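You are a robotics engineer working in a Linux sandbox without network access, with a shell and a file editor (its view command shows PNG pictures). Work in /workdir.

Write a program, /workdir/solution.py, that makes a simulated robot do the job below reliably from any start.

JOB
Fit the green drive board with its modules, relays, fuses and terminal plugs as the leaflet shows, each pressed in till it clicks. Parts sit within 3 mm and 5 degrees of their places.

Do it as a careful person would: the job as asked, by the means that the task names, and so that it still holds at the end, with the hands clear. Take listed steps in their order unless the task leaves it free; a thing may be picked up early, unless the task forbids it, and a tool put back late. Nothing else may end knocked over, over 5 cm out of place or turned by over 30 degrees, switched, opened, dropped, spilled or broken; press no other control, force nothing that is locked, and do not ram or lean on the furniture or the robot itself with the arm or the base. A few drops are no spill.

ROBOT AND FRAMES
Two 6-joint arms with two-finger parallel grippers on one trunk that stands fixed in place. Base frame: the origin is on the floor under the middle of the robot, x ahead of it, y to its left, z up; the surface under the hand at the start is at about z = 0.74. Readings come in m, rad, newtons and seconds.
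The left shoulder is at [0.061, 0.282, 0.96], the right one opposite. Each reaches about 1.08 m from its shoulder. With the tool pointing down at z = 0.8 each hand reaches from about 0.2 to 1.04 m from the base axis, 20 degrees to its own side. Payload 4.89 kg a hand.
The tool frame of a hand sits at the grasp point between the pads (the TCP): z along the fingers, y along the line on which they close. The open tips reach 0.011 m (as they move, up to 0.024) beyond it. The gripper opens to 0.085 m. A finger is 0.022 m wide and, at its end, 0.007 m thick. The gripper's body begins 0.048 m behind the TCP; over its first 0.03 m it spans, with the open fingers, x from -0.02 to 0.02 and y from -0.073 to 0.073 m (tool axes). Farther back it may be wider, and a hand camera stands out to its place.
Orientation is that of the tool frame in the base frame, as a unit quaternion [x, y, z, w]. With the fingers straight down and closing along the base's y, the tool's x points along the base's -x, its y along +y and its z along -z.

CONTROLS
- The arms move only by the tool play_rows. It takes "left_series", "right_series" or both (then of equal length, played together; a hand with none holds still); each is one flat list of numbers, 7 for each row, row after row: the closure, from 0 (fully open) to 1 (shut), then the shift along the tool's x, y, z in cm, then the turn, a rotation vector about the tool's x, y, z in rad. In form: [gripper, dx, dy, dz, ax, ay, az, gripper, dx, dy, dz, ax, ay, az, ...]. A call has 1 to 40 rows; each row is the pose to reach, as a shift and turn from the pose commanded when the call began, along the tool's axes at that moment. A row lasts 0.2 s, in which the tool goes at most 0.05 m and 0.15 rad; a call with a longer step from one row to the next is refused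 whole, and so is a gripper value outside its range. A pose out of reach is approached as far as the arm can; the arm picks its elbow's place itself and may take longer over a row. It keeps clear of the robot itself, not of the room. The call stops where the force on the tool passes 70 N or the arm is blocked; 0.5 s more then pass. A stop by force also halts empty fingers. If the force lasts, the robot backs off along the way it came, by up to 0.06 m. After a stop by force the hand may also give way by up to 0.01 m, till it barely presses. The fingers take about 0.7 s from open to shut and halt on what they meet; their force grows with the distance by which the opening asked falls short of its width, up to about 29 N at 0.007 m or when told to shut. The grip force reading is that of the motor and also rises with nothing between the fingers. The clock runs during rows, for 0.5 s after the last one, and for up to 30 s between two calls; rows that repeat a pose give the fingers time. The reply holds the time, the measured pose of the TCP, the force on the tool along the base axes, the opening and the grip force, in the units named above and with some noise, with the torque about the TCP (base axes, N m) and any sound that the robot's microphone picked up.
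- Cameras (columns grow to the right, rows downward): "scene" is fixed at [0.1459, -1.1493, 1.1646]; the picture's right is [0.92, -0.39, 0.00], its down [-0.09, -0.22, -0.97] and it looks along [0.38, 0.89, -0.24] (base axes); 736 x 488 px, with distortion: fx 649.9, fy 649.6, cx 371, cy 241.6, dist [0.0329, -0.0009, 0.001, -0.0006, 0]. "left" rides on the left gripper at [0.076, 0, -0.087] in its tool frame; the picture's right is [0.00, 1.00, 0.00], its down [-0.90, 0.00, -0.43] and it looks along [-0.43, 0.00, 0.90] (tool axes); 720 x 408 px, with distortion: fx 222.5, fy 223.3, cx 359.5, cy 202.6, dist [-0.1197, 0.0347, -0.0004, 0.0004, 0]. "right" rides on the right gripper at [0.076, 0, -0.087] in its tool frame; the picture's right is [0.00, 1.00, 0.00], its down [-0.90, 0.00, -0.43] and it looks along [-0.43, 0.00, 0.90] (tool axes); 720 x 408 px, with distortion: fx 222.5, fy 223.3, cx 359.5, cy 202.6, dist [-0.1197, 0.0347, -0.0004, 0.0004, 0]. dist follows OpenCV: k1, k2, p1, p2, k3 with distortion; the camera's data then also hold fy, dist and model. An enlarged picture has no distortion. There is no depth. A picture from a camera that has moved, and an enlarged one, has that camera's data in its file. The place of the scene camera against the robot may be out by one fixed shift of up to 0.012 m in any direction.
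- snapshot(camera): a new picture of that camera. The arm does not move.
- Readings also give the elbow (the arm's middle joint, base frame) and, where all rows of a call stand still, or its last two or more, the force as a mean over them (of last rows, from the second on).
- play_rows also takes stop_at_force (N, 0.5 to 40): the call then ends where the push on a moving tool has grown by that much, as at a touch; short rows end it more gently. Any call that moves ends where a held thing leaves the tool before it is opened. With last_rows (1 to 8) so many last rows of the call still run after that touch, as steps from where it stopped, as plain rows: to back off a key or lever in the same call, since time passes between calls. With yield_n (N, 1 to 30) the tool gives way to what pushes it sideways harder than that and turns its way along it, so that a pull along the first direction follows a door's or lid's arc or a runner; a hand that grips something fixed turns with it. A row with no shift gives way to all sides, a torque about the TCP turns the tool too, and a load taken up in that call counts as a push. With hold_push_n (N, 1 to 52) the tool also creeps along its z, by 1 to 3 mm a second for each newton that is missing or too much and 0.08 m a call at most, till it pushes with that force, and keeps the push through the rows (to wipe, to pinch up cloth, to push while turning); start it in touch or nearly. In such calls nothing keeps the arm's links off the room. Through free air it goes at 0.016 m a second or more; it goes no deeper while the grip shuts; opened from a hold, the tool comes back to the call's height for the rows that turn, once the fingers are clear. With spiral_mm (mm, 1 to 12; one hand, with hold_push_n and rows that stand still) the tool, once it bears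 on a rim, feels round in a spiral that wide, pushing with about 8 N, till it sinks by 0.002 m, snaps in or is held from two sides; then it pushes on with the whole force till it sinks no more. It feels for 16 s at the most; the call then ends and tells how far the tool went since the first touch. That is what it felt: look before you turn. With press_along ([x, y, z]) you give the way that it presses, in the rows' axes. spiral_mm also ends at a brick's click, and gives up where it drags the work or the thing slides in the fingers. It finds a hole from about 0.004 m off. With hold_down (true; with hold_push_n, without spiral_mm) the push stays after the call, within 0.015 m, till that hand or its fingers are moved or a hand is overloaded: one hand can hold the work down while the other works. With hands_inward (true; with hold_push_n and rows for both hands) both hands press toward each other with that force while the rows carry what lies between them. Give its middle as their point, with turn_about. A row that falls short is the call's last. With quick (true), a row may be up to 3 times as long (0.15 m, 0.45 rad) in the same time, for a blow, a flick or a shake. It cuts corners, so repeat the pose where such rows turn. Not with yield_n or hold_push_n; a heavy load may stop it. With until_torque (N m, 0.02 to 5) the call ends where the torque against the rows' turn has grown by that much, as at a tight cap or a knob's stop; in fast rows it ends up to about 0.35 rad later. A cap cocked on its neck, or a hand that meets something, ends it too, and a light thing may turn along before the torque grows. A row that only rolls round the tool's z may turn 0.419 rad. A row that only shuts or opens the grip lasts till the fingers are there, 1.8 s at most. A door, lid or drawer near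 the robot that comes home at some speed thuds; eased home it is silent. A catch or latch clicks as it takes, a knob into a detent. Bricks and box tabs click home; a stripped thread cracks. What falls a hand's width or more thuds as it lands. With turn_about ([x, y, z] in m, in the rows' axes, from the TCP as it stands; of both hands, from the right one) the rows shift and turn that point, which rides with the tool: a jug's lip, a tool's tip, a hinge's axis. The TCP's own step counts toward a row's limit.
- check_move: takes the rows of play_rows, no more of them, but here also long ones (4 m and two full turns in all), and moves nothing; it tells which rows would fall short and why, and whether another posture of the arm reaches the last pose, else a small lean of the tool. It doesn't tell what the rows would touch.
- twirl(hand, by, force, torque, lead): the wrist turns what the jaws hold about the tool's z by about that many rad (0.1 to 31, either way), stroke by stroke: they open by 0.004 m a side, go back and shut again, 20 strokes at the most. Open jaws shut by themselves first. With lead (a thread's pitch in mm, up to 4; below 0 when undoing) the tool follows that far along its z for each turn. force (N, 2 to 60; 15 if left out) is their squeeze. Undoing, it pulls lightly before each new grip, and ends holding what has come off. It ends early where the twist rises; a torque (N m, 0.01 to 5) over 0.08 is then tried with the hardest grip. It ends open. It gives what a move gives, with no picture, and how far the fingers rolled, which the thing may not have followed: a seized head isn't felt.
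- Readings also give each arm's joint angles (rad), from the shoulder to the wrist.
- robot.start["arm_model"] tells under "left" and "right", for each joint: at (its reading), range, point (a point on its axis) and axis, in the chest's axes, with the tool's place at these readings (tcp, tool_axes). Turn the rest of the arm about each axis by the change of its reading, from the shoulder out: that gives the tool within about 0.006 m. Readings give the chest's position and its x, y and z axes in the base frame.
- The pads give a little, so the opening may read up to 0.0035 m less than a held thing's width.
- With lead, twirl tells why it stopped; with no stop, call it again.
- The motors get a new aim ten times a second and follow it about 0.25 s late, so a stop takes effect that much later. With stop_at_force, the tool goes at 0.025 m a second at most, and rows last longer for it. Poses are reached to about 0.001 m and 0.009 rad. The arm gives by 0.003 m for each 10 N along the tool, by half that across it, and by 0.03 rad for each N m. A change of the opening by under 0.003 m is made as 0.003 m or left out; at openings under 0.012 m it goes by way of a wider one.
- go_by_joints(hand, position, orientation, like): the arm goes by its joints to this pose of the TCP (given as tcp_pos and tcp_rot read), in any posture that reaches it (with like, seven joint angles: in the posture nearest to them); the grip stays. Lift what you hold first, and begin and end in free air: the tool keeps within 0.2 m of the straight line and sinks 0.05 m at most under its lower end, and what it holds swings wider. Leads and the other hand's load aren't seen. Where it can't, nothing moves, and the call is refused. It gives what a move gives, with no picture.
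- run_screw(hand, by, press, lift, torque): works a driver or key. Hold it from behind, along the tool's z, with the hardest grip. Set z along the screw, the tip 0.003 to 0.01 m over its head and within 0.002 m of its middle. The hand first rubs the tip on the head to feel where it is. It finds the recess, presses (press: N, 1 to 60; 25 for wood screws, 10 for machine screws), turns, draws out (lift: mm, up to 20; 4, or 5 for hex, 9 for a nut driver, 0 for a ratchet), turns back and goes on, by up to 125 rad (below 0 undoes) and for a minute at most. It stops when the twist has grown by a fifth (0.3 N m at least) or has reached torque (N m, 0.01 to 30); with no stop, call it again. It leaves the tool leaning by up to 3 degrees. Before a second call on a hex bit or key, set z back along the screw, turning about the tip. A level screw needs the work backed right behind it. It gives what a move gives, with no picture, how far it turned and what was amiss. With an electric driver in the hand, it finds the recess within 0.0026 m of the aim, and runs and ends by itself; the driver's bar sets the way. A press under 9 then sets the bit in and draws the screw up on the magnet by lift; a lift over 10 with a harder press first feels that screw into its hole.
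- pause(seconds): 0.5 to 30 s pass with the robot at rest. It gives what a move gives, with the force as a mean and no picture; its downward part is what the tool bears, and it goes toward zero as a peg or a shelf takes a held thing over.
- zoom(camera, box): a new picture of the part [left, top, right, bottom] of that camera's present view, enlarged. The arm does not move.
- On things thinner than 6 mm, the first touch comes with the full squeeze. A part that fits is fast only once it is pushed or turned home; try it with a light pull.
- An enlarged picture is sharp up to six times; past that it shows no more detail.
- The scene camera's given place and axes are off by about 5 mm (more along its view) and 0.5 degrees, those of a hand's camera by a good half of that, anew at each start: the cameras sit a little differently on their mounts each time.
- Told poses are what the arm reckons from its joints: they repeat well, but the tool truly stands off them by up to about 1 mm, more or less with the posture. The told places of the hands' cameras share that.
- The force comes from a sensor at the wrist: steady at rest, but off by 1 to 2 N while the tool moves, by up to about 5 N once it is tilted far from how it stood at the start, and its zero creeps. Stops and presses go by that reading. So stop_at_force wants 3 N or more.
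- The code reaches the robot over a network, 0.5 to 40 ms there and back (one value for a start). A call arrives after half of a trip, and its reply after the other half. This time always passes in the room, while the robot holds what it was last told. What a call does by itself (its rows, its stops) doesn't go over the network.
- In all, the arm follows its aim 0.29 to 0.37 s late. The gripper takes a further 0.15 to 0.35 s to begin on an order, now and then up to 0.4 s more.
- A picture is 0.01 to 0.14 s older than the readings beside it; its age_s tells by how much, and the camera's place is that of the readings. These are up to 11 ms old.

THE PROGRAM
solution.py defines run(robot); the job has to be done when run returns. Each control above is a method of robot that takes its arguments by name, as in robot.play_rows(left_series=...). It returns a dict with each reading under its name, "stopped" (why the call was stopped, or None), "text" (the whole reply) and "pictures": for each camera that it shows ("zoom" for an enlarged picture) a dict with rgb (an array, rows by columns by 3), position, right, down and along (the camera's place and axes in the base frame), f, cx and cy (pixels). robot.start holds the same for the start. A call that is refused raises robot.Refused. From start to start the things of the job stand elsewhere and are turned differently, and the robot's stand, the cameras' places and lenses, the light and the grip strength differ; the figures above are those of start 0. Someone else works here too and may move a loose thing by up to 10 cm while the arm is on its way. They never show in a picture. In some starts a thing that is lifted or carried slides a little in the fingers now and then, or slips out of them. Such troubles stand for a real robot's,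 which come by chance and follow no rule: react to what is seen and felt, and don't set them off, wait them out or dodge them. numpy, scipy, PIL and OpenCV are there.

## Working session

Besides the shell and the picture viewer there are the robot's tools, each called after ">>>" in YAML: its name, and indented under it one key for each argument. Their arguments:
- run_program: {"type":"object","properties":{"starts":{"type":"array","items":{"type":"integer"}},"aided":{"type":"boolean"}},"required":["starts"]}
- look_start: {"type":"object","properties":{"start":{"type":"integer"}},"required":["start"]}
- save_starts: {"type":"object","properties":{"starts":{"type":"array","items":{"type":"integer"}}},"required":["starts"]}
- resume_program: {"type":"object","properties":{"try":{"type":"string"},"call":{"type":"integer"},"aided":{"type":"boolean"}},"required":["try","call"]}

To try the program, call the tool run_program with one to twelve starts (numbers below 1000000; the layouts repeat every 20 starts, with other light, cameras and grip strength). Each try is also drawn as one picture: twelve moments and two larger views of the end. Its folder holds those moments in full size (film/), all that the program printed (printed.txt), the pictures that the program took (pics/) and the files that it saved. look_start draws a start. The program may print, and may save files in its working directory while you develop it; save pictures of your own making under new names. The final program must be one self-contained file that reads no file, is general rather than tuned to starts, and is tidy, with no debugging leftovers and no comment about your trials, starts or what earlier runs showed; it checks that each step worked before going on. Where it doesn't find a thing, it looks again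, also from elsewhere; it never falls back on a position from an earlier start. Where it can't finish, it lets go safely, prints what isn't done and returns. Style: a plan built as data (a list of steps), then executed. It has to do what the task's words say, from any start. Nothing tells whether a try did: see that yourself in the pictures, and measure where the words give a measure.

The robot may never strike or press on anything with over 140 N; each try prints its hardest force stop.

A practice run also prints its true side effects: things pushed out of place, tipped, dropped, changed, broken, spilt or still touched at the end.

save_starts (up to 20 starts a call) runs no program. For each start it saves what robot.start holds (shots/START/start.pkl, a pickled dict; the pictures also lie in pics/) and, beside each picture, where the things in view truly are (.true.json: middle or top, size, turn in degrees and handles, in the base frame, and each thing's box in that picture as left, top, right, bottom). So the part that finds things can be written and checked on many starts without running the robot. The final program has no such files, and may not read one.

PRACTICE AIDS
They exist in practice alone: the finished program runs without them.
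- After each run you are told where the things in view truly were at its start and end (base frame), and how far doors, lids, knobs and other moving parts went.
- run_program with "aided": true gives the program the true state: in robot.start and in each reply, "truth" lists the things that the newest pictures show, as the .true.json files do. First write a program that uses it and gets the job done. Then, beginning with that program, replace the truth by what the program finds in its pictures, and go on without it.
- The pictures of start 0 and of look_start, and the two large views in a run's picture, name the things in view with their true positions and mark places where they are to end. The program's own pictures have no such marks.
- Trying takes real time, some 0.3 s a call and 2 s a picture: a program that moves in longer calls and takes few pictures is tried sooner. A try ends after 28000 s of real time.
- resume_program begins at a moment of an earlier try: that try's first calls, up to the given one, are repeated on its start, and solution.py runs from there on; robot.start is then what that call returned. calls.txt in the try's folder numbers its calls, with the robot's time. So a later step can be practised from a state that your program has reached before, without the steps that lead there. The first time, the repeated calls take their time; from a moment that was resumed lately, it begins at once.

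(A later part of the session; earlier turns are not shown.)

```bash
cd /workdir; wc -l src/*.py | tail -12; cut -c1-210 runs/012_start3/log.txt | head -150
```

```text
  244 src/p1_geometry.py
   95 src/p2_models.py
   97 src/p3_robot_model.py
  349 src/p4_vision.py
  105 src/p5_map.py
   64 src/p6_grasps.py
  131 src/p7_arm.py
  122 src/p8_planning.py
  450 src/p9_job.py
 1657 total
[c18 v6 t22 cpu4]    sightings search_bench [5] board s32566 c0.72 e0.72 p=[ 577.  -147.7  738.3] up=[ 0.   -0.01  1.  ] yaw=12
[c18 v6 t22 cpu5]    sightings search_bench [4] board s3697 c0.23 e0.24 p=[1101.1 -244.7  741. ] up=[ 0. -0.  1.] yaw=81
[c18 v6 t22 cpu6]    sightings search_bench [4] board s1820 c0.14 e0.20 p=[952.5   5.3 739.9] up=[ 0. -0.  1.] yaw=55
[c21 v7 t37 cpu8]    track search_near [7] board s35176 c0.75 e0.83 p=[ 571.2 -146.5  739.3] up=[-0.01 -0.01  1.  ] yaw=12
[c23 v8 t41 cpu8]    track search_near [8] board s34893 c0.74 e0.82 p=[ 574.9 -148.   739.1] up=[-0.01 -0.01  1.  ] yaw=12
[c25 v9 t45 cpu8]    track search_near [9] board s35557 c0.75 e0.84 p=[ 577.8 -145.2  739.1] up=[-0. -0.  1.] yaw=12
[c27 v10 t49 cpu9]    track search_near [10] board s35672 c0.78 e0.84 p=[ 576.  -141.   739.4] up=[0. 0. 1.] yaw=12
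[c27 v10 t49 cpu10]    calibrate graded [7, 8, 9, 10] s141127 c0.75 e0.82 p=[ 574.3 -144.5  740. ] up=[0. 0. 1.] yaw=12
[c27 v10 t49 cpu10] calibrate right [ 0.902 -1.998 -1.546] [ 0.612  6.535 -0.03 ]
[c31 v11 t63 cpu10]    track search_near [11] board s35869 c0.74 e0.89 p=[ 573.7 -143.3  740.5] up=[ 0. -0.  1.] yaw=12
[c33 v12 t67 cpu11]    track search_near [12] board s35426 c0.73 e0.87 p=[ 571.3 -145.3  740.5] up=[-0. -0.  1.] yaw=12
[c35 v13 t72 cpu11]    track search_near [13] board s35745 c0.73 e0.89 p=[ 572.9 -148.   740.5] up=[-0.01 -0.    1.  ] yaw=12
[c37 v14 t76 cpu11]    track search_near [14] board s35620 c0.75 e0.86 p=[ 575.5 -147.1  740.5] up=[-0.   -0.01  1.  ] yaw=12
[c37 v14 t76 cpu13]    calibrate graded [11, 12, 13, 14] s142789 c0.74 e0.86 p=[ 573.9 -145.5  740. ] up=[0. 0. 1.] yaw=12
[c37 v14 t76 cpu13] calibrate left [2.046 0.809 1.319] [-3.67  -4.991  7.684]
[c37 v14 t76 cpu13]    sightings search_bench [4] stand s2237 c0.94 e0.25 p=[921.2  69.1 740.1] up=[ 0. -0.  1.] yaw=80
[c37 v14 t76 cpu13]    sightings search_bench [4] stand s4313 c0.96 e0.72 p=[ 710.2 -364.9  739.7] up=[ 0. -0.  1.] yaw=-90
[c37 v14 t76 cpu13]    sightings search_bench [4] stand s1860 c0.99 e0.16 p=[1001.   156.9  740. ] up=[0. 0. 1.] yaw=-100
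[c39 v15 t82 cpu15]    track search_near [15] board s36154 c0.74 e0.88 p=[ 574.2 -145.6  740.1] up=[-0. -0.  1.] yaw=12
[c41 v16 t86 cpu15]    track search_near [16] board s37243 c0.80 e0.90 p=[ 573.8 -145.8  740. ] up=[-0. -0.  1.] yaw=12
[c42 v16 t88 cpu16]    sightings search_bench [2] controller s488 c0.59 e0.18 p=[545.2 364.8 758.1] up=[-0.05 -0.   -1.  ] yaw=-86
[c42 v16 t88 cpu17]    sightings search_bench [2] controller s444 c0.54 e0.21 p=[546.1 420.5 758. ] up=[-0.05  0.   -1.  ] yaw=92
[c42 v16 t88 cpu17]    sightings search_bench [2] controller s333 c0.54 e0.17 p=[546.  443.5 758.2] up=[-0.05 -0.   -1.  ] yaw=94
[c42 v16 t88 cpu18]    sightings search_bench [2] controller s310 c0.48 e0.21 p=[543.6 492.7 767.3] up=[-0.97  0.   -0.23] yaw=-104
[c42 v16 t88 cpu18]    sightings search_bench [2] controller s1150 c0.48 e0.48 p=[712.6 143.9 740. ] up=[0. 0. 1.] yaw=-40
[c42 v16 t88 cpu19]    sightings search_bench [5] controller s154 c0.25 e0.32 p=[ 619.4 -273.8  767.3] up=[-0.97  0.   -0.23] yaw=43
[c44 v17 t95 cpu19]    inspect search_near [17] controller s1823 c0.65 e0.71 p=[713.1 144.9 740. ] up=[0. 0. 1.] yaw=-40
[c46 v18 t99 cpu19]    inspect search_near [17, 18] controller s3946 c0.48 e0.70 p=[713.2 144.9 740.7] up=[0. 0. 1.] yaw=-40
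[c46 v18 t99 cpu20]    inspect search_bench [17, 18] controller s3942 c0.48 e0.70 p=[713.1 144.9 740.7] up=[0. 0. 1.] yaw=-40
[c46 v18 t99 cpu20] find controller p=[713.2 144.9 740.7] up=[0. 0. 1.] yaw=-40
[c46 v18 t99 cpu20] first_move left -> board p=[-70.  -46.   18.5] up=[0. 0. 1.] yaw=0 | w24.6 gap12.0 tip[-0.1  0.   9.7] z[ 0.  0. -1.]
[c50 v19 t110 cpu20]    pick search_near [19] controller s2308 c0.66 e0.87 p=[712.7 145.3 740.5] up=[0. 0. 1.] yaw=-40
[c54 v19 t118 cpu20]    rows left 16 {'stop_at_force': 5} [712.9 146.1 774.1] [-0.3, 0.1, 0.9] 0.0368  
[c60 v20 t134 cpu21]    measure_hold graded [20] s1357 c0.32 e0.81 p=[ 514.9 -204.4  808.3] up=[-0.01 -0.    1.  ] yaw=11
[c60 v20 t134 cpu21] measure_hold moved [ 0.4  -0.03 -0.18] rot [ 0.1 -0.2  0.2]
[c61 v21 t134 cpu21]    track search_near [21] board s15425 c0.75 e0.88 p=[ 574.4 -145.6  740.1] up=[ 0. -0.  1.] yaw=12
[c65 v21 t140 cpu21]    rows left 9 {'stop_at_force': 5} [ 514.5 -204.8  805.2] [-0.4, -0.1, 0.9] 0.0243  
[c69 v21 t148 cpu21]    rows left 18 {'stop_at_force': 28} [ 514.2 -204.8  792.9] [-5.2, 5.6, 24.7] 0.0243  heard: snap
[c69 v21 t148 cpu21] press True left [-0.054 -0.059  0.589]
[c74 v22 t158 cpu21]    track search_near [22] board s36316 c0.74 e0.88 p=[ 574.  -145.5  740.2] up=[-0. -0.  1.] yaw=12
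[c76 v23 t163 cpu22]    track search_near [23] board s36465 c0.78 e0.88 p=[ 573.9 -145.8  740. ] up=[-0. -0.  1.] yaw=12
[c76 v23 t163 cpu22]    check_seat search_near [22, 23] controller s3320 c0.48 e0.61 p=[ 514.9 -205.   759.3] up=[ 0.01 -0.    1.  ] yaw=11
[c76 v23 t163 cpu22]    check_seat search_near [22, 23] controller s3314 c0.47 e0.61 p=[ 514.9 -205.   759.3] up=[ 0.01 -0.    1.  ] yaw=11
[c76 v23 t163 cpu22]    check_seat search_near [22, 23] controller s3292 c0.48 e0.61 p=[ 514.9 -205.   759.4] up=[ 0.01 -0.    1.  ] yaw=11
[c76 v23 t163 cpu22]    check_seat search_near [22, 23] controller s1443 c0.36 e0.26 p=[ 513.4 -204.2  766.3] up=[ 0.01 -0.04  1.  ] yaw=11
[c76 v23 t163 cpu22] check_seat controller module True =========
[c77 v23 t165 cpu23]    sightings search_bench [5] converter s956 c0.78 e0.49 p=[ 607.1 -285.4  740.1] up=[ 0. -0.  1.] yaw=43
[c77 v23 t165 cpu23]    sightings search_bench [4] converter s264 c0.46 e0.19 p=[ 677.3 -275.9  760.2] up=[-0.07 -0.   -1.  ] yaw=10
[c77 v23 t165 cpu23]    sightings search_bench [4] converter s508 c0.87 e0.14 p=[906.1  72.7 753.6] up=[-0.    0.91 -0.41] yaw=157
[c77 v23 t165 cpu24]    sightings search_bench [2] converter s357 c0.49 e0.25 p=[616.7  45.7 760.1] up=[-0.07 -0.   -1.  ] yaw=-95
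[c77 v23 t165 cpu24]    sightings search_bench [4] converter s402 c0.74 e0.14 p=[993.1  77.4 753.6] up=[ 0.    0.91 -0.41] yaw=138
[c77 v23 t165 cpu24]    sightings search_bench [4] converter s419 c0.76 e0.14 p=[987.8 101.4 753.5] up=[-0.    0.91 -0.41] yaw=160
[c81 v24 t178 cpu24]    inspect search_near [24] converter s1312 c0.79 e0.72 p=[ 606.8 -285.7  741.3] up=[ 0. -0.  1.] yaw=43
[c83 v25 t182 cpu24]    inspect search_near [24, 25] converter s2579 c0.75 e0.70 p=[ 607.  -285.5  741.5] up=[-0. -0.  1.] yaw=43
[c83 v25 t182 cpu25]    inspect search_bench [24, 25] converter s2570 c0.73 e0.70 p=[ 607.  -285.6  741.4] up=[-0. -0.  1.] yaw=43
[c83 v25 t182 cpu25] find converter p=[ 607.  -285.5  741.5] up=[-0. -0.  1.] yaw=43
[c83 v25 t182 cpu25] first_move left -> board p=[ -5.  -46.   18.5] up=[0. 0. 1.] yaw=0 | w22.0 gap12.0 tip[-0.3  0.   3.7] z[ 0.  0. -1.]
[c88 v26 t197 cpu25]    pick search_near [26] converter s1493 c0.71 e0.90 p=[ 606.8 -286.5  741.4] up=[ 0. -0.  1.] yaw=43
[c92 v26 t205 cpu25]    rows left 17 {'stop_at_force': 5} [ 606.4 -286.6  769.4] [-0.5, 0.1, 0.1] 0.0339  
[c96 v27 t211 cpu26]    measure_hold graded [27] s1252 c0.72 e0.86 p=[ 578.2 -191.7  807.1] up=[ 0.01 -0.01  1.  ] yaw=12
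[c96 v27 t211 cpu26] measure_hold moved [0.35 0.15 0.14] rot [-0.2  0.2  0.2]
[c97 v28 t211 cpu26]    track search_near [28] board s16840 c0.72 e0.87 p=[ 574.5 -145.4  740.1] up=[-0. -0.  1.] yaw=12
[c97 v28 t211 cpu26] move_from_hand left -> bench p=[ 575. -305.  740.] up=[0. 0. 1.] yaw=0 | w22.0 gap0.0 tip[-0.7  0.2  3.9] z[-0.  0. -1.]
[c99 v29 t214 cpu26]    measure_hold graded [29] s1313 c0.75 e0.90 p=[ 574.8 -304.8  808. ] up=[-0.  0.  1.] yaw=0
[c99 v29 t214 cpu26] measure_hold moved [-0.02 -0.01  0.16] rot [-0.1  0.  -0. ]
[c100 v29 t217 cpu26]    rows left 14 {'stop_at_force': 5} [ 574.6 -305.4  774.2] [-0.1, -0.3, 0.7] 0.0221  
[c104 v29 t222 cpu26]    rows left 10 {'stop_at_force': 3} [ 574.5 -304.7  769.5] [-0.5, -0.1, 0.8] 0.0221 STOP 
[c106 v29 t226 cpu26] set_down True
[c111 v30 t240 cpu26]    inspect search_near [30] converter s1338 c0.81 e0.79 p=[ 574.6 -304.1  741.9] up=[-0.  0.  1.] yaw=-0
[c113 v31 t244 cpu26]    inspect search_near [30, 31] converter s2742 c0.79 e0.78 p=[ 574.7 -304.1  741.8] up=[-0.  0.  1.] yaw=0
[c113 v31 t244 cpu27]    inspect search_bench [30, 31] converter s2735 c0.79 e0.77 p=[ 574.7 -304.   741.6] up=[0. 0. 1.] yaw=0
[c113 v31 t244 cpu27] find converter p=[ 574.7 -304.1  741.8] up=[-0.  0.  1.] yaw=0
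[c113 v31 t244 cpu27] first_move right -> board p=[ -5.  -46.   18.5] up=[0. 0. 1.] yaw=0 | w22.0 gap12.0 tip[1.2 0.  3.7] z[ 0.  0. -1.]
[c116 v32 t250 cpu27]    pick search_near [32] converter s1528 c0.81 e0.88 p=[ 575.  -303.8  741.7] up=[-0.  0.  1.] yaw=0
[c120 v32 t258 cpu27]    rows right 17 {'stop_at_force': 5} [ 575.7 -304.2  769.6] [0.3, -0.3, 0.1] 0.0336  
[c124 v33 t264 cpu27]    measure_hold graded [33] s1089 c0.54 e0.84 p=[ 578.7 -190.8  808.4] up=[-0.01 -0.    1.  ] yaw=12
[c124 v33 t264 cpu27] measure_hold moved [ 0.4  -0.13  0.18] rot [ 0.2  0.2 -0.2]
[c125 v34 t264 cpu27]    track search_near [34] board s18983 c0.76 e0.89 p=[ 574.3 -144.6  740.5] up=[ 0. -0.  1.] yaw=12
[c127 v34 t268 cpu27]    rows right 9 {'stop_at_force': 5} [ 580.  -190.4  800.5] [-0.2, -0.3, -0.4] 0.0221  
[c131 v34 t276 cpu28]    rows right 18 {'stop_at_force': 28} [ 579.6 -190.4  787.1] [1.1, 0.6, -1.3] 0.0221 STOP heard: snap
[c131 v34 t276 cpu28] press True left [-0.415 -0.216  0.06 ]
[c136 v35 t285 cpu28]    track search_near [35] board s34526 c0.72 e0.81 p=[ 574.1 -144.3  740.3] up=[ 0.   -0.01  1.  ] yaw=12
[c138 v36 t290 cpu28]    track search_near [36] board s35072 c0.76 e0.83 p=[ 574.3 -144.6  740.2] up=[-0. -0.  1.] yaw=12
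[c138 v36 t290 cpu29]    check_seat search_near [35, 36] converter s2369 c0.76 e0.62 p=[ 579.7 -191.1  759.6] up=[ 0.05 -0.05  1.  ] yaw=13
[c138 v36 t290 cpu29]    check_seat search_near [35, 36] converter s2296 c0.75 e0.59 p=[ 579.2 -190.7  760.6] up=[ 0.02 -0.03  1.  ] yaw=12
[c138 v36 t290 cpu29]    check_seat search_near [35, 36] converter s2276 c0.76 e0.58 p=[ 578.8 -190.5  761.2] up=[ 0.   -0.02  1.  ] yaw=12
[c138 v36 t290 cpu29]    check_seat search_near [35, 36] converter s1323 c0.59 e0.36 p=[ 578.4 -187.8  768. ] up=[0.02 0.05 1.  ] yaw=12
[c138 v36 t290 cpu29] check_seat converter module True =========
[c139 v36 t291 cpu30]    sightings search_bench [3] radio s748 c0.47 e0.57 p=[405.2  92.7 754. ] up=[ 0.96 -0.   -0.28] yaw=-29
[c139 v36 t291 cpu30]    sightings search_bench [5] radio s396 c0.44 e0.42 p=[ 601.9 -291.3  739.9] up=[-0.  0.  1.] yaw=136
[c139 v36 t291 cpu30]    sightings search_bench [1] radio s113 c0.21 e0.27 p=[712.5 145.6 740. ] up=[-0. -0.  1.] yaw=47
[c139 v36 t291 cpu30]    sightings search_bench [4] radio s373 c0.46 e0.37 p=[ 676.7 -277.4  740. ] up=[ 0. -0.  1.] yaw=-169
[c139 v36 t291 cpu31]    sightings search_bench [2] radio s182 c0.41 e0.24 p=[618.3  33.8 745.9] up=[0.82 0.   0.57] yaw=-92
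[c139 v36 t291 cpu31]    sightings search_bench [4] radio s168 c0.27 e0.31 p=[931.4  83.9 753.9] up=[ 0.96 -0.   -0.28] yaw=-162
[c142 v37 t303 cpu31]    inspect search_near [37] radio s1192 c0.63 e0.77 p=[405.6  93.3 754. ] up=[ 0.96 -0.   -0.28] yaw=-29
[c144 v38 t307 cpu31]    inspect search_near [37, 38] radio s2348 c0.62 e0.77 p=[405.3  93.3 755.2] up=[ 0.96 -0.   -0.28] yaw=-29
[c144 v38 t307 cpu32]    inspect search_bench [37, 38] radio s2345 c0.60 e0.77 p=[405.3  93.3 755.2] up=[ 0.96 -0.   -0.28] yaw=-28
[c144 v38 t307 cpu32] find radio p=[405.3  93.3 755.2] up=[ 0.96 -0.   -0.28] yaw=-29
[c144 v38 t307 cpu32] first_move right -> bench p=[410.  85. 740.] up=[0. 0. 1.] yaw=100 | w28.0 gap12.0 tip[ 1.4  0.  11.2] z[-0.87  0.   -0.5 ]
[c149 v39 t323 cpu33]    pick search_near [39] radio s772 c0.09 e0.87 p=[406.2  94.3 754.9] up=[ 0.96 -0.   -0.28] yaw=-28
[c153 v39 t331 cpu33]    rows right 17 {'stop_at_force': 5} [431.3  80.4 769.6] [-0.1, -0.4, -0.9] 0.0397  
[c158 v40 t340 cpu33]    measure_hold graded [40] s554 c0.53 e0.53 p=[410.2  84.6 808.3] up=[0.01 0.   1.  ] yaw=100
[c158 v40 t340 cpu33]    measure_hold search [40] radio s766 c0.56 e0.71 p=[410.5  84.1 807.1] up=[ 0.04 -0.01  1.  ] yaw=100
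[c158 v40 t340 cpu33] measure_hold moved [-0.35 -0.61  1.58] rot [ 0.2 -2.6  0.1]
[c162 v40 t348 cpu33]    rows right 14 {'stop_at_force': 5} [405.4 108.6 769. ] [-2.9, -0.4, -3.6] 0.028  
[c166 v40 t353 cpu33]    rows right 9 {'stop_at_force': 3} [405.2 108.6 763.4] [-2.4, -0.3, -2.0] 0.028 STOP 
[c168 v40 t357 cpu33] set_down True
[c173 v41 t370 cpu33]    inspect search_near [41] radio s998 c0.86 e0.81 p=[409.9  83.5 739.5] up=[ 0. -0.  1.] yaw=99
[c175 v42 t374 cpu33]    inspect search_near [41, 42] radio s2066 c0.77 e0.78 p=[409.8  83.5 740. ] up=[ 0. -0.  1.] yaw=99
[c175 v42 t374 cpu34]    inspect search_bench [41, 42] radio s2048 c0.75 e0.78 p=[409.8  83.5 740. ] up=[-0.  0.  1.] yaw=99
[c175 v42 t374 cpu34] find radio p=[409.8  83.5 740. ] up=[ 0. -0.  1.] yaw=99
[c175 v42 t374 cpu34] first_move left -> board p=[ 44.  -46.   18.5] up=[0. 0. 1.] yaw=0 | w24.0 gap12.0 tip[0.  0.4 4.1] z[ 0.  0. -1.]
[c179 v43 t386 cpu34]    pick search_near [43] radio s1151 c0.77 e0.82 p=[409.4  83.6 739.9] up=[-0. -0.  1.] yaw=99
[c183 v43 t394 cpu34]    rows left 17 {'stop_at_force': 5} [409.3  83.7 767.9] [-0.1, -0.3, 0.8] 0.036  
[c189 v44 t409 cpu34]    measure_hold graded [44] s906 c0.49 e0.85 p=[ 628.2 -179.7  807.9] up=[-0.01 -0.01  1.  ] yaw=12
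[c189 v44 t409 cpu34] measure_hold moved [-0.28 -0.5  -0.08] rot [-0.4  0.1  0.4]
[c190 v45 t409 cpu35]    track search_near [45] board s19400 c0.67 e0.84 p=[ 574.3 -145.4  740.6] up=[-0.   -0.01  1.  ] yaw=12
[c190 v45 t409 cpu35] move_from_hand left -> bench p=[ 575. -305.  740.] up=[0. 0. 1.] yaw=0 | w24.0 gap0.0 tip[-0.4 -0.3  3.6] z[ 0.01  0.   -1.  ]
[c192 v46 t412 cpu35]    measure_hold graded [46] s984 c0.55 e0.88 p=[ 574.3 -304.3  808.6] up=[-0.01 -0.    1.  ] yaw=-0
[c192 v46 t412 cpu35] measure_hold moved [ 0.03 -0.07 -0.06] rot [-0.1  0.3  0.2]
[c196 v46 t419 cpu35]    rows left 14 {'stop_at_force': 5} [ 574.7 -305.1  773.4] [-0.1, -0.6, 0.5] 0.024  
[c200 v46 t425 cpu35]    rows left 9 {'stop_at_force': 3} [ 574.2 -305.3  767.8] [0.1, -0.4, 1.0] 0.024 STOP 
[c202 v46 t428 cpu35] set_down True
[c207 v47 t443 cpu35]    inspect search_near [47] radio s966 c0.83 e0.78 p=[ 575.  -304.8  740.4] up=[-0. -0.  1.] yaw=1
[c209 v48 t447 cpu35]    inspect search_near [47, 48] radio s2047 c0.75 e0.77 p=[ 575.1 -304.8  740.6] up=[-0. -0.  1.] yaw=1
[c209 v48 t447 cpu36]    inspect search_bench [47, 48] radio s2050 c0.75 e0.77 p=[ 575.1 -304.8  740.6] up=[ 0. -0.  1.] yaw=1
[c209 v48 t447 cpu36] find radio p=[ 575.1 -304.8  740.6] up=[-0. -0.  1.] yaw=1
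[c209 v48 t447 cpu36] first_move right -> board p=[ 44.  -46.   18.5] up=[0. 0. 1.] yaw=0 | w24.0 gap12.0 tip[0.  0.4 4.1] z[ 0.  0. -1.]
[c213 v49 t456 cpu36]    pick search_near [49] radio s1166 c0.81 e0.78 p=[ 575.2 -304.2  740.5] up=[-0. -0.  1.] yaw=1
[c217 v49 t464 cpu36]    rows right 17 {'stop_at_force': 5} [ 575.7 -303.5  769.1] [-0.2, -0.5, -0.4] 0.0365  
[c221 v50 t470 cpu36]    measure_hold graded [50] s920 c0.53 e0.83 p=[ 627.4 -180.8  807.7] up=[-0.01 -0.01  1.  ] yaw=11
[c221 v50 t470 cpu36] measure_hold moved [-0.24 -0.7  -0.1 ] rot [-0.3 -0.2  0.2]
[c222 v51 t470 cpu36]    track search_near [51] board s20106 c0.70 e0.82 p=[ 574.4 -144.9  740.7] up=[-0. -0.  1.] yaw=12
[c225 v51 t475 cpu36]    rows right 9 {'stop_at_force': 5} [ 626.1 -180.2  800.7] [0.0, -0.4, -1.2] 0.024  
[c229 v51 t484 cpu36]    rows right 19 {'stop_at_force': 28} [ 626.7 -179.3  787. ] [-4.4, -0.3, 24.5] 0.024  heard: snap
[c229 v51 t484 cpu36] press True left [ 0.333  0.835 -0.762]
[c234 v52 t491 cpu37]    track search_near [52] board s33510 c0.71 e0.82 p=[ 574.3 -144.6  740. ] up=[-0. -0.  1.] yaw=12
[c236 v53 t496 cpu38]    track search_near [53] board s34142 c0.77 e0.82 p=[ 574.4 -144.7  740.3] up=[-0. -0.  1.] yaw=12
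[c236 v53 t496 cpu38]    check_seat search_near [52, 53] radio s1577 c0.76 e0.46 p=[ 627.1 -180.3  760.3] up=[-0.  0.  1.] yaw=12
[c236 v53 t496 cpu38]    check_seat search_near [52, 53] radio s1590 c0.77 e0.47 p=[ 627.  -180.4  760.6] up=[-0.01  0.    1.  ] yaw=12
[c236 v53 t496 cpu38]    check_seat search_near [52, 53] radio s1434 c0.74 e0.35 p=[ 626.9 -180.1  762.4] up=[0.01 0.01 1.  ] yaw=12
[c236 v53 t496 cpu38]    check_seat search_near [52, 53] radio s1015 c0.56 e0.19 p=[ 626.1 -179.8  767.8] up=[0.01 0.03 1.  ] yaw=12
[c236 v53 t496 cpu38] check_seat radio module True =========
[c237 v53 t498 cpu39]    sightings search_bench [4] bridge s-39 c0.15 e0.21 p=[ 752.6 -149.4  761.8] up=[-0.93 -0.   -0.36] yaw=-117
[c237 v53 t498 cpu39]    sightings search_bench [3] bridge s441 c0.52 e0.22 p=[688.5 656.2 758.3] up=[ 0.   -0.98 -0.21] yaw=-24
[c237 v53 t498 cpu40]    sightings search_bench [2] bridge s981 c0.50 e0.47 p=[762.1  39.9 739.8] up=[0. 0. 1.] yaw=20
[c237 v53 t498 cpu40]    sightings search_bench [6] bridge s543 c0.40 e0.32 p=[ 618.3 -464.9  739.9] up=[-0.  0.  1.] yaw=-170
[c237 v53 t498 cpu40]    sightings search_bench [5] bridge s896 c0.40 e0.50 p=[ 619.7 -464.4  740.2] up=[0. 0. 1.] yaw=-170
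[c237 v53 t498 cpu41]    sightings search_bench [2] bridge s-97 c0.00 e0.19 p=[543.9 384.3 761.7] up=[ 0.93 -0.   -0.36] yaw=-76
[c239 v54 t505 cpu41]    inspect search_near [54] bridge s1319 c0.68 e0.58 p=[762.8  42.5 739.9] up=[0. 0. 1.] yaw=20
```

```bash
cd /workdir; ls; ls src dev; wc -l src/*; cat src/p1_geometry.py src/p2_models.py src/p3_robot_model.py
```

```text
dev
pics
runs
shots
solution.py
src
start0
dev:
__pycache__
base.py
board.pkl
build.py
bundle.py
cal_board.py
colours.pkl
colplot.py
colstat.py
colstat2.py
debug.py
deltas.pkl
deltas_old.pkl
ex.py
fing.py
fit_board.py
fit_parts.py
kin.py
lib.py
models.py
mont.py
perview.py
pv2.py
rect.py
rough.py
sift_cal.py
t_grasp.py
t_map.py
t_parts.py
t_survey.py
vis.py

src:
p1_geometry.py
p2_models.py
p3_robot_model.py
p4_vision.py
p5_map.py
p6_grasps.py
p7_arm.py
p8_planning.py
p9_job.py
  244 src/p1_geometry.py
   95 src/p2_models.py
   97 src/p3_robot_model.py
  349 src/p4_vision.py
  105 src/p5_map.py
   64 src/p6_grasps.py
  131 src/p7_arm.py
  122 src/p8_planning.py
  450 src/p9_job.py
 1657 total
"""Fits the drive board with its modules, relays, fuses and terminal plugs, in the leaflet's order.

Things are found by fitting solid models to the pictures of the hand cameras, which are first
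calibrated on the board. A part that lies is stood up (a fuse in its stand), then taken from above
and pressed into its socket. Lengths are in metres, those of the solid models in millimetres.
"""
from collections import namedtuple
from contextlib import suppress
from functools import cached_property, lru_cache
from itertools import islice, product
from math import acos, asin, atan2, cos, hypot, pi, radians, sin, sqrt

import cv2
import numpy as np
from numpy.lib.stride_tricks import sliding_window_view
from scipy.optimize import least_squares
from scipy.spatial import ConvexHull
from scipy.spatial.transform import Rotation

Step = namedtuple("Step", "name kind x y")  # x, y: the socket's place on the board, in mm

PLAN = [
    Step("controller module", "controller", -70, -46),
    Step("converter module", "converter", -5, -46),
    Step("radio module", "radio", 44, -46),
    Step("bridge module L", "bridge", -75, 2),
    Step("bridge module R", "bridge", -17, 2),
    Step("relay K1", "relay", 37, 2),
    Step("relay K2", "relay", 83, 2),
    Step("pink fuse (4 A)", "pink fuse", 85, -46),
    Step("yellow fuse (20 A)", "yellow fuse", 34, 50),
    Step("orange plug (12 V IN)", "orange plug", 83, 50),
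    Step("green plug (MOTOR L)", "green plug", -75, 50),
    Step("green plug (MOTOR R)", "green plug", -17, 50),
]

MM = 1e-3
TABLE = 0.74  # height of the bench
DECK = 18.5  # height of the board's face over the bench, in mm
X, Y, Z = np.eye(3)


class Trouble(Exception):
    """Something did not go as planned; the step is taken up again from a fresh look."""


class Moved(Trouble):
    """The board or the stand is not where it was."""


class Stuck(Exception):
    """The step cannot be done."""


# ---------------------------------------------------------------- poses (4 x 4 matrices)

def norm(v):
    return np.linalg.norm(v, axis=-1)


def unit(v):
    return np.asarray(v, float) / norm(v)[..., None]


def turn(vector):
    return cv2.Rodrigues(np.asarray(vector, float))[0]


def rotation_vector(rotation):
    return Rotation.from_matrix(rotation).as_rotvec()


def pose(rotation=np.eye(3), position=0.0):
    result = np.eye(4)
    result[:3, :3], result[:3, 3] = rotation, position
    return result


def inverse(frame):
    return pose(frame[:3, :3].T, -frame[:3, :3].T @ frame[:3, 3])


def apply(frame, points):
    return points @ frame[:3, :3].T + frame[:3, 3]


def shifted(frame, by):
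    return pose(frame[:3, :3], frame[:3, 3] + by)


def angle_between(a, b):
    return acos(np.clip((np.sum(a[:3, :3] * b[:3, :3]) - 1) / 2, -1, 1))


def aligning(a, b):
    """The shortest rotation that takes direction a to direction b."""
    axis = np.cross(a, b)
    if norm(axis) < 1e-6:
        return np.eye(3) if a @ b > 0 else turn(pi * unit(np.cross(a, np.eye(3)[abs(a).argmin()])))
    return turn(unit(axis) * atan2(norm(axis), a @ b))


def directions(count):
    """Unit vectors spread evenly over the sphere."""
    k = np.arange(count)
    z, azimuth = 1 - (2 * k + 1) / count, k * pi * (3 - sqrt(5))
    return np.c_[np.sqrt(1 - z * z) * np.cos(azimuth), np.sqrt(1 - z * z) * np.sin(azimuth), z]


def grid(*axes):
    return np.stack(np.meshgrid(*axes, indexing="ij"), -1).reshape(-1, len(axes))


def steps(reach, pitch):
    return np.arange(-round(reach / pitch), round(reach / pitch) + 1) * pitch


# ---------------------------------------------------------------- solids and shapes

Solid = namedtuple("Solid", "colour lower upper radius")  # convex, between two rings of corners
SIGHT_LINES = directions(256)


def rectangle(x, y, z, length, width):
    return (np.array([[-1, -1, 0], [1, -1, 0], [1, 1, 0], [-1, 1, 0]]) * (length / 2, width / 2, 0) + (x, y, z)) * MM


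def box(colour, x, y, length, width, bottom, top, radius=0.0):
    rings = (rectangle(x, y, z, length - 2 * radius, width - 2 * radius) for z in (bottom + radius, top - radius))
    return [Solid(colour, *rings, radius * MM)]


def rod(colour, x, y, diameter, bottom, top):
    a = np.arange(12) * pi / 6
    circle = np.c_[np.cos(a), np.sin(a), 0 * a] * diameter / 2
    return [Solid(colour, (circle + (x, y, bottom)) * MM, (circle + (x, y, top)) * MM, 0.0)]


def pin(colour, x, y, length, width, top, lead=1.2):
    """A box that stands on a chamfered end."""
    less = min(1.6, 0.6 * min(length, width))
    end = Solid(colour, rectangle(x, y, 0, length - less, width - less), rectangle(x, y, lead, length, width), 0.0)
    return box(colour, x, y, length, width, lead, top) + [end]


class Shape:
    """A rigid thing made of convex solids. grain is the pitch at which it is sampled."""

    def __init__(self, solids, grain=1.25 * MM, symmetric=False):
        self.solids, self.grain, self.symmetric = solids, grain, symmetric
        self.colours = sorted({solid.colour for solid in solids})
        self.faces, edges, self.looks = [], [], {}
        for k, (_, lower, upper, radius) in enumerate(solids):
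            after = np.roll(np.arange(len(lower)), -1)
            sides = unit(np.cross(lower[after] - lower, upper - lower))
            up = unit(np.cross(upper[1] - upper[0], upper[2] - upper[1]))
            normals = np.vstack([sides, -up, up])
            self.faces.append(np.c_[normals, np.sum(normals * np.vstack([lower, lower[0], upper[0]]), 1) + radius])
            for i, j in enumerate(after):
                edges += [(lower[i], lower[j], sides[i], -up, radius, k), (upper[i], upper[j], sides[i], up, radius, k),
                          (lower[i], upper[i], sides[i - 1], sides[i], radius, k)]
        self.planes = np.vstack(self.faces)
        self.first_plane = np.cumsum([0] + [len(faces) for faces in self.faces[:-1]])
        start, end, *about = (np.array(column) for column in zip(*edges))
        counts = np.round(norm(end - start) / grain).astype(int)
        edge = np.repeat(np.arange(len(counts)), counts)
        share = np.concatenate([(np.arange(count) + 0.75) / (count + 0.5) for count in counts])
        self.edge_points = start[edge] + (end - start)[edge] * share[:, None]
        self.edge_ways = unit(end - start)[edge]
        self.normal_a, self.normal_b, self.edge_radius, self.edge_owner = (column[edge] for column in about)
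        self.corners = np.vstack([np.vstack([s.lower, s.upper]) + s.radius * way
                                  for s in solids for way in (X, Y, Z, -X, -Y, -Z)])
        self.middle = (self.corners.min(0) + self.corners.max(0)) / 2
        self.radius = norm(self.corners - self.middle).max()

    def solids_at(self, frame):
        return [s._replace(lower=apply(frame, s.lower), upper=apply(frame, s.upper)) for s in self.solids]

    def centred(self, rotation, middle):
        """The pose that puts the shape's middle there."""
        return pose(rotation, middle - rotation @ self.middle)

    def cast(self, eye, rays, margin=0.0):
        """How many ray lengths from the eye each ray meets each solid; inf where it misses."""
        slope = rays.astype("f4") @ self.planes[:, :3].T.astype("f4")
        slope[slope == 0] = 1e-9
        t = (self.planes[:, 3] + margin - self.planes[:, :3] @ eye).astype("f4") / slope
        near = np.maximum.reduceat(np.where(slope < 0, t, -np.inf), self.first_plane, axis=1)
        far = np.minimum.reduceat(np.where(slope > 0, t, np.inf), self.first_plane, axis=1)
        return np.where((near < far) & (near > 0), near, np.inf)

    def outline(self, eye):
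        """Points of the edges that show from the eye, their directions, and how crisp they are."""
        back = eye - self.edge_points
        front_a, front_b = np.sum(back * self.normal_a, 1) > 0, np.sum(back * self.normal_b, 1) > 0
        rim = front_a != front_b
        i = np.flatnonzero(rim | (front_a & front_b & (np.sum(self.normal_a * self.normal_b, 1) < 0.5)))
        between, across = unit(self.normal_a[i] + self.normal_b[i]), unit(np.cross(self.edge_ways[i], back[i]))
        out = np.where(rim[i, None], across * np.sign(np.sum(across * between, 1))[:, None], between)
        points = self.edge_points[i] + self.edge_radius[i, None] * out
        hits = self.cast(eye, points + 0.15 * MM * out - eye)
        hits[np.arange(len(i)), self.edge_owner[i]] = np.inf
        shown = hits.min(1) > 0.9995
        crisp = np.where(rim[i] | (self.edge_radius[i] == 0), 1.0, 0.25)
        return points[shown], self.edge_ways[i][shown], crisp[shown]

    def surface(self, eye, pitch):
        """Points of the surface on an even grid as seen from the eye, and their colours' numbers."""
        flat = grid(steps(self.radius, pitch), steps(self.radius, pitch), [0])
        rays = self.middle + flat[norm(flat) < self.radius] @ aligning(Z, unit(eye - self.middle)).T - eye
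        hits = self.cast(eye, rays)
        met = np.isfinite(hits.min(1))
        colour = np.array([self.colours.index(solid.colour) for solid in self.solids])
        return eye + rays[met] * hits.min(1)[met, None], colour[hits.argmin(1)[met]]

    def look(self, eye):
        """Surface and outline for the nearest of a fixed set of sight lines."""
        k = (SIGHT_LINES @ (eye - self.middle)).argmax()
        if k not in self.looks:
            eye = self.middle + SIGHT_LINES[k] * 0.25
            points, ways, crisp = self.outline(eye)
            self.looks[k] = self.surface(eye, 1.6 * self.grain) + (points[crisp == 1], ways[crisp == 1])
        return self.looks[k]

    @cached_property
    def centre_of_mass(self):
        cells = self.middle + grid(*[steps(self.radius, self.grain)] * 3)
        inside = [(cells @ faces[:, :3].T <= faces[:, 3]).all(1) for faces in self.faces]
        return cells[np.any(inside, axis=0)].mean(0)

    @cached_property
    def rests(self):
        """The poses in which it can lie on the plane z = 0, with its middle over the origin."""
        found = []
        for face in ConvexHull(self.corners).equations:
            rotation = aligning(face[:3], -Z)
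            if all(rest[2, :3] @ rotation[2] < 0.998 for rest in found):
                points = (self.corners - self.centre_of_mass) @ rotation.T / MM
                feet = points[points[:, 2] < points[:, 2].min() + 0.02, :2].astype("f4")
                if cv2.pointPolygonTest(cv2.convexHull(feet), (0, 0), True) > 1.0:
                    found.append(self.centred(rotation, Z * -((self.corners - self.middle) @ rotation[2]).min()))
        return found


# ---------------------------------------------------------------- the things of the job
# A part's frame has its origin between the ends of its pins; fitted, it has the board's axes.
# The first solid of each thing has the colour by which it is spotted.

def both(make):
    return make(-1) + make(1)


def controller():
    return (box("blue", 0, 0, 52, 26, 7, 8.6) + box("metal", -20, 0, 12, 11, 8.6, 19, 0.4)
            + box("black", 0, 0, 11, 11, 8.6, 10) + box("black", 13, 4, 5, 4, 8.6, 10)
            + box("white", 21.5, 0, 5, 6, 8.6, 11.6, 0.4) + both(lambda s: box("black", 6.5, 11 * s, 35, 2.6, 8.6, 17))
            + pin("black", 0, 9, 40, 4.4, 7) + pin("black", 0, -9, 24, 4.4, 7))


def converter():
    return (box("white", 0, 0, 42, 22, 7, 8.6) + rod("black", -15, 0, 9, 8.6, 21)
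            + box("dark", 0, -2, 12, 12, 8.6, 16.5, 1.2) + box("blue", 14.5, 0, 7, 12, 8.6, 19, 0.3)
            + box("black", 0, 8, 8, 3, 8.6, 10.1) + pin("black", -16, 0, 4.4, 16, 7) + pin("black", 16, 0, 4.4, 10, 7))


def radio():
    return (box("purple", 0, 0, 24, 28, 7, 8.6) + box("metal", 0, -4.5, 18, 15, 8.6, 12, 0.4)
            + rod("brass", 0, 9, 6.5, 8.6, 15.5) + rod("black", 0, 9, 8, 15.5, 35.6)
            + pin("black", 0, 9.5, 16, 4.4, 7) + pin("black", 0, -9.5, 10, 4.4, 7))


def bridge():
    return (box("red", 0, 0, 40, 34, 7, 8.6) + box("black", 0, 2, 26, 22, 8.6, 27)
            + box("black", 0, -13, 9, 4, 8.6, 10.1) + both(lambda s: rod("blue", 14 * s, -13, 6, 8.6, 15.3))
            + pin("black", 0, 12, 30, 4.4, 7) + pin("black", 0, -12, 16, 4.4, 7))


def relay():
    return (box("grey", 0, 0, 26, 26, 9, 34, 1.3) + box("white", 0, -9.5, 22, 4, 33.9, 34.15)
            + pin("brass", 0, -8, 6.4, 1.2, 9) + both(lambda s: pin("brass", 8.5 * s, 4, 1.2, 6.4, 9)))


def fuse(colour):
    return (box(colour, 0, 0, 28, 7.8, 9, 27.7, 0.6) + box(colour, 0, 0, 29.2, 8.8, 27.2, 30.6, 0.6)
            + both(lambda s: pin("metal", 8 * s, 0, 8, 1.2, 9)))


def plug(colour, length):
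    return box(colour, 0, 0, length, 15, 8, 25, 0.8) + pin(colour, 0, 0, length - 2.4, 10, 8)


def fuse_stand():
    return box("beige", 0, 0, 104, 32, 0, 3.6) + [
        solid for x in (-38, -22, 22, 38) for solid in box("beige", x, 0, 12.9, 6, 3.6, 14)]


def bare_board():
    marks = {  # for each kind: the printed field (colour, length, width) and the sockets (colour, x, y, size)
        "controller": (("blue", 57, 31), [("black", 0, 9, 44, 8.3, 7.2), ("black", 0, -9, 28, 8.3, 7.2)]),
        "converter": (("white", 47, 27), [("black", -16, 0, 8.3, 20, 7.2), ("black", 16, 0, 8.3, 14, 7.2)]),
        "radio": (("purple", 29, 33), [("black", 0, 9.5, 20, 8.3, 7.2), ("black", 0, -9.5, 14, 8.3, 7.2)]),
        "bridge": (("red", 45, 39), [("black", 0, 12, 34, 8.3, 7.2), ("black", 0, -12, 20, 8.3, 7.2)]),
        "relay": (("grey", 31, 31), [("black", 0, -8, 10.4, 5.2, 9.3), ("black", -8.5, 4, 5.2, 10.4, 9.3),
                                     ("black", 8.5, 4, 5.2, 10.4, 9.3)]),
        "pink fuse": (("pink", 35, 15), [("black", -8, 0, 12, 5.2, 9.2), ("black", 8, 0, 12, 5.2, 9.2)]),
        "yellow fuse": (("yellow", 35, 15), [("black", -8, 0, 12, 5.2, 9.2), ("black", 8, 0, 12, 5.2, 9.2)]),
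        "orange plug": (("orange", 33, 21), [("orange", 0, 0, 26.5, 14.2, 9)]),
        "green plug": (("green", 25, 21), [("green", 0, 0, 19, 14.2, 9)]),
    }
    solids = box("pcb", 0, 0, 212, 140, DECK - 1.6, DECK) + box("grey", 0, 0, 228, 156, 0, 6.5)
    for step in PLAN:
        (paint, *size), sockets = marks[step.kind]
        solids += box(paint, step.x, step.y, *size, DECK - 0.2, DECK + 0.02)
        for colour, x, y, length, width, height in sockets:
            solids += box(colour, step.x + x, step.y + y, length, width, DECK, DECK + height)
    return solids


PARTS = {
    "controller": Shape(controller()),
    "converter": Shape(converter()),
    "radio": Shape(radio()),
    "bridge": Shape(bridge()),
    "relay": Shape(relay()),
    "pink fuse": Shape(fuse("pink"), symmetric=True),
    "yellow fuse": Shape(fuse("yellow"), symmetric=True),
    "orange plug": Shape(plug("orange", 24.8), symmetric=True),
    "green plug": Shape(plug("green", 17.2), symmetric=True),
}
STAND = Shape(fuse_stand(), 2 * MM, symmetric=True)
STAND_SLOTS = [pose(position=(x * MM, 0, 4.5 * MM)) for x in (-30, 30)]
BOARD_GRAIN = 3 * MM


def seat(step):
    """The pose of the fitted part in the board's frame."""
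    return pose(position=np.array([step.x, step.y, DECK]) * MM)


# ---------------------------------------------------------------- the gripper and the arm

OPENING = 0.0852
DOWN = np.diag([-1.0, 1.0, -1.0])
SHOULDER = np.array([0.06, 0.42, 0.96])  # where the first two axes of the left arm meet
UPPER_ARM, FOREARM, SIDE_STEP, WRIST, TOOL = 0.425, 0.392, 0.1335, 0.100, 0.242
JOINT_RANGES = np.array([[-2.9, 2.9], [-1.6, 1.9], [0.25, 2.75], [-1.1, 4.7], [0.2, 2.9], [-2.98, 2.98]])


def tip_length(width):
    """How far the finger tips reach beyond the TCP at this opening."""
    return np.sqrt(0.0575 ** 2 - (width / 2 - 0.00565) ** 2) - 0.033


@lru_cache(maxsize=None)
def fingers(width_mm):
    """The fingers and their links in the tool's frame."""
    half, tip = width_mm / 2, tip_length(width_mm * MM) / MM
    return Shape(both(lambda s: box("pad", 0, s * (half + 3.75), 22, 7.5, tip - 37.5, tip)
                      + box("finger", 0, s * (half + 6.5), 15, 13, tip - 45, tip - 6)
                      + [Solid("links", rectangle(0, s * 42, -90, 40, 72),
                               rectangle(0, s * (half + 18.5), tip - 36, 40, 35), 0.0)]), 5 * MM)


def skin(solids, pitch):
    """Points all over the solids' sides and ends."""
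    points = []
    for _, lower, upper, _ in solids:
        rings = [(lower, upper)] + [(ring, ring.mean(0) + 0 * ring) for ring in (lower, upper)]
        for a, b in rings:
            for i in range(len(a)):
                across, along = (np.linspace(0, 1, int(norm(v) / pitch) + 2)[:, None]
                                 for v in (a[i] - a[i - 1], b[i] - a[i]))
                near, far = (ring[i - 1] + across[:-1] * (ring[i] - ring[i - 1]) for ring in (a, b))
                points.append((near + along[:, None] * (far - near)).reshape(-1, 3))
    return np.vstack(points)


HAND_POINTS = skin(box("body", 0, 0, 48, 96, -100, -46) + rod("flange", 0, 0, 88, -200, -98)
                   + box("plug", -44, 0, 30, 40, -128, -84) + box("camera", 82, 0, 42, 40, -123, -83), 16 * MM)
HAND_CORNERS = HAND_POINTS[ConvexHull(HAND_POINTS).vertices]


@lru_cache(maxsize=None)
def gripper_points(width_mm):
    solids = fingers(width_mm).solids
    return np.vstack([skin([s], 8 * MM if s.colour == "links" else 3 * MM) for s in solids] + [HAND_POINTS])


def joints(sign, tool):
    """The six joint angles of the left (sign 1) or right (-1) arm for a tool pose; None if out of reach."""
    mirror = np.array([1, sign, 1])
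    axes = tool[:3, :3] * mirror * mirror[:, None]
    wrist = tool[:3, 3] * mirror - SHOULDER - TOOL * axes[:, 2]
    if hypot(wrist[0], wrist[1]) <= SIDE_STEP:
        return None
    azimuth = atan2(wrist[1], wrist[0]) + asin(SIDE_STEP / hypot(wrist[0], wrist[1]))
    into_plane = turn(-azimuth * Z)
    wrist, axes = into_plane @ wrist, into_plane @ axes
    pitch, roll = atan2(-axes[0, 2], -axes[2, 2]), asin(np.clip(axes[1, 2], -1, 1))
    out, up = wrist[0] - WRIST * cos(pitch), wrist[2] + WRIST * sin(pitch)
    bend = (out ** 2 + up ** 2 - UPPER_ARM ** 2 - FOREARM ** 2) / (2 * UPPER_ARM * FOREARM)
    if abs(bend) > 1:
        return None
    elbow = acos(bend)
    lift = atan2(out, up) - atan2(FOREARM * sin(elbow), UPPER_ARM + FOREARM * bend)
    spin = (turn(pitch * Y) @ turn(roll * X)).T @ axes @ DOWN
    angles = np.array([-azimuth, lift, elbow, lift + elbow - pitch, pi / 2 + roll, atan2(spin[1, 0], spin[0, 0])])
    return angles if ((angles > JOINT_RANGES[:, 0]) & (angles < JOINT_RANGES[:, 1])).all() else None


def tool_axes(sign, q):
    mirror = np.array([1, sign, 1])
    axes = turn(-q[0] * Z) @ turn((q[1] + q[2] - q[3]) * Y) @ turn((q[4] - pi / 2) * X) @ turn(q[5] * Z) @ DOWN
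    return axes * mirror * mirror[:, None]


def wrist_points(sign, tool, q):
    """Points on the undersides of the three wrist housings."""
    plane, pitch = turn(-q[0] * Z) * np.array([[1], [sign], [1]]), q[1] + q[2] - q[3]
    third = tool[:3, 3] - TOOL * tool[:3, 2]
    second = third - WRIST * plane @ (cos(pitch), 0, -sin(pitch))
    ball = 0.07 * SIGHT_LINES[SIGHT_LINES[:, 2] < 0.3]
    return np.vstack([third + ball, second + ball, second + SIDE_STEP * plane[:, 1] + ball])


def path(sign, start, goal):
    """Tool poses in row-sized steps: the TCP goes straight, the wrist turns within its ranges."""
    a, b = joints(sign, start), joints(sign, goal)
    if a is None or b is None:
        return None
    way = goal[:3, 3] - start[:3, 3]
    axes = [tool_axes(sign, a + (b - a) * k / 8) for k in range(9)]
    count = int(max(norm(way) / 0.035, 8 * max(map(angle_between, axes, axes[1:])) / 0.12)) + 1
    return [pose(tool_axes(sign, a + (b - a) * k / count), start[:3, 3] + way * k / count) for k in range(1, count + 1)]
```

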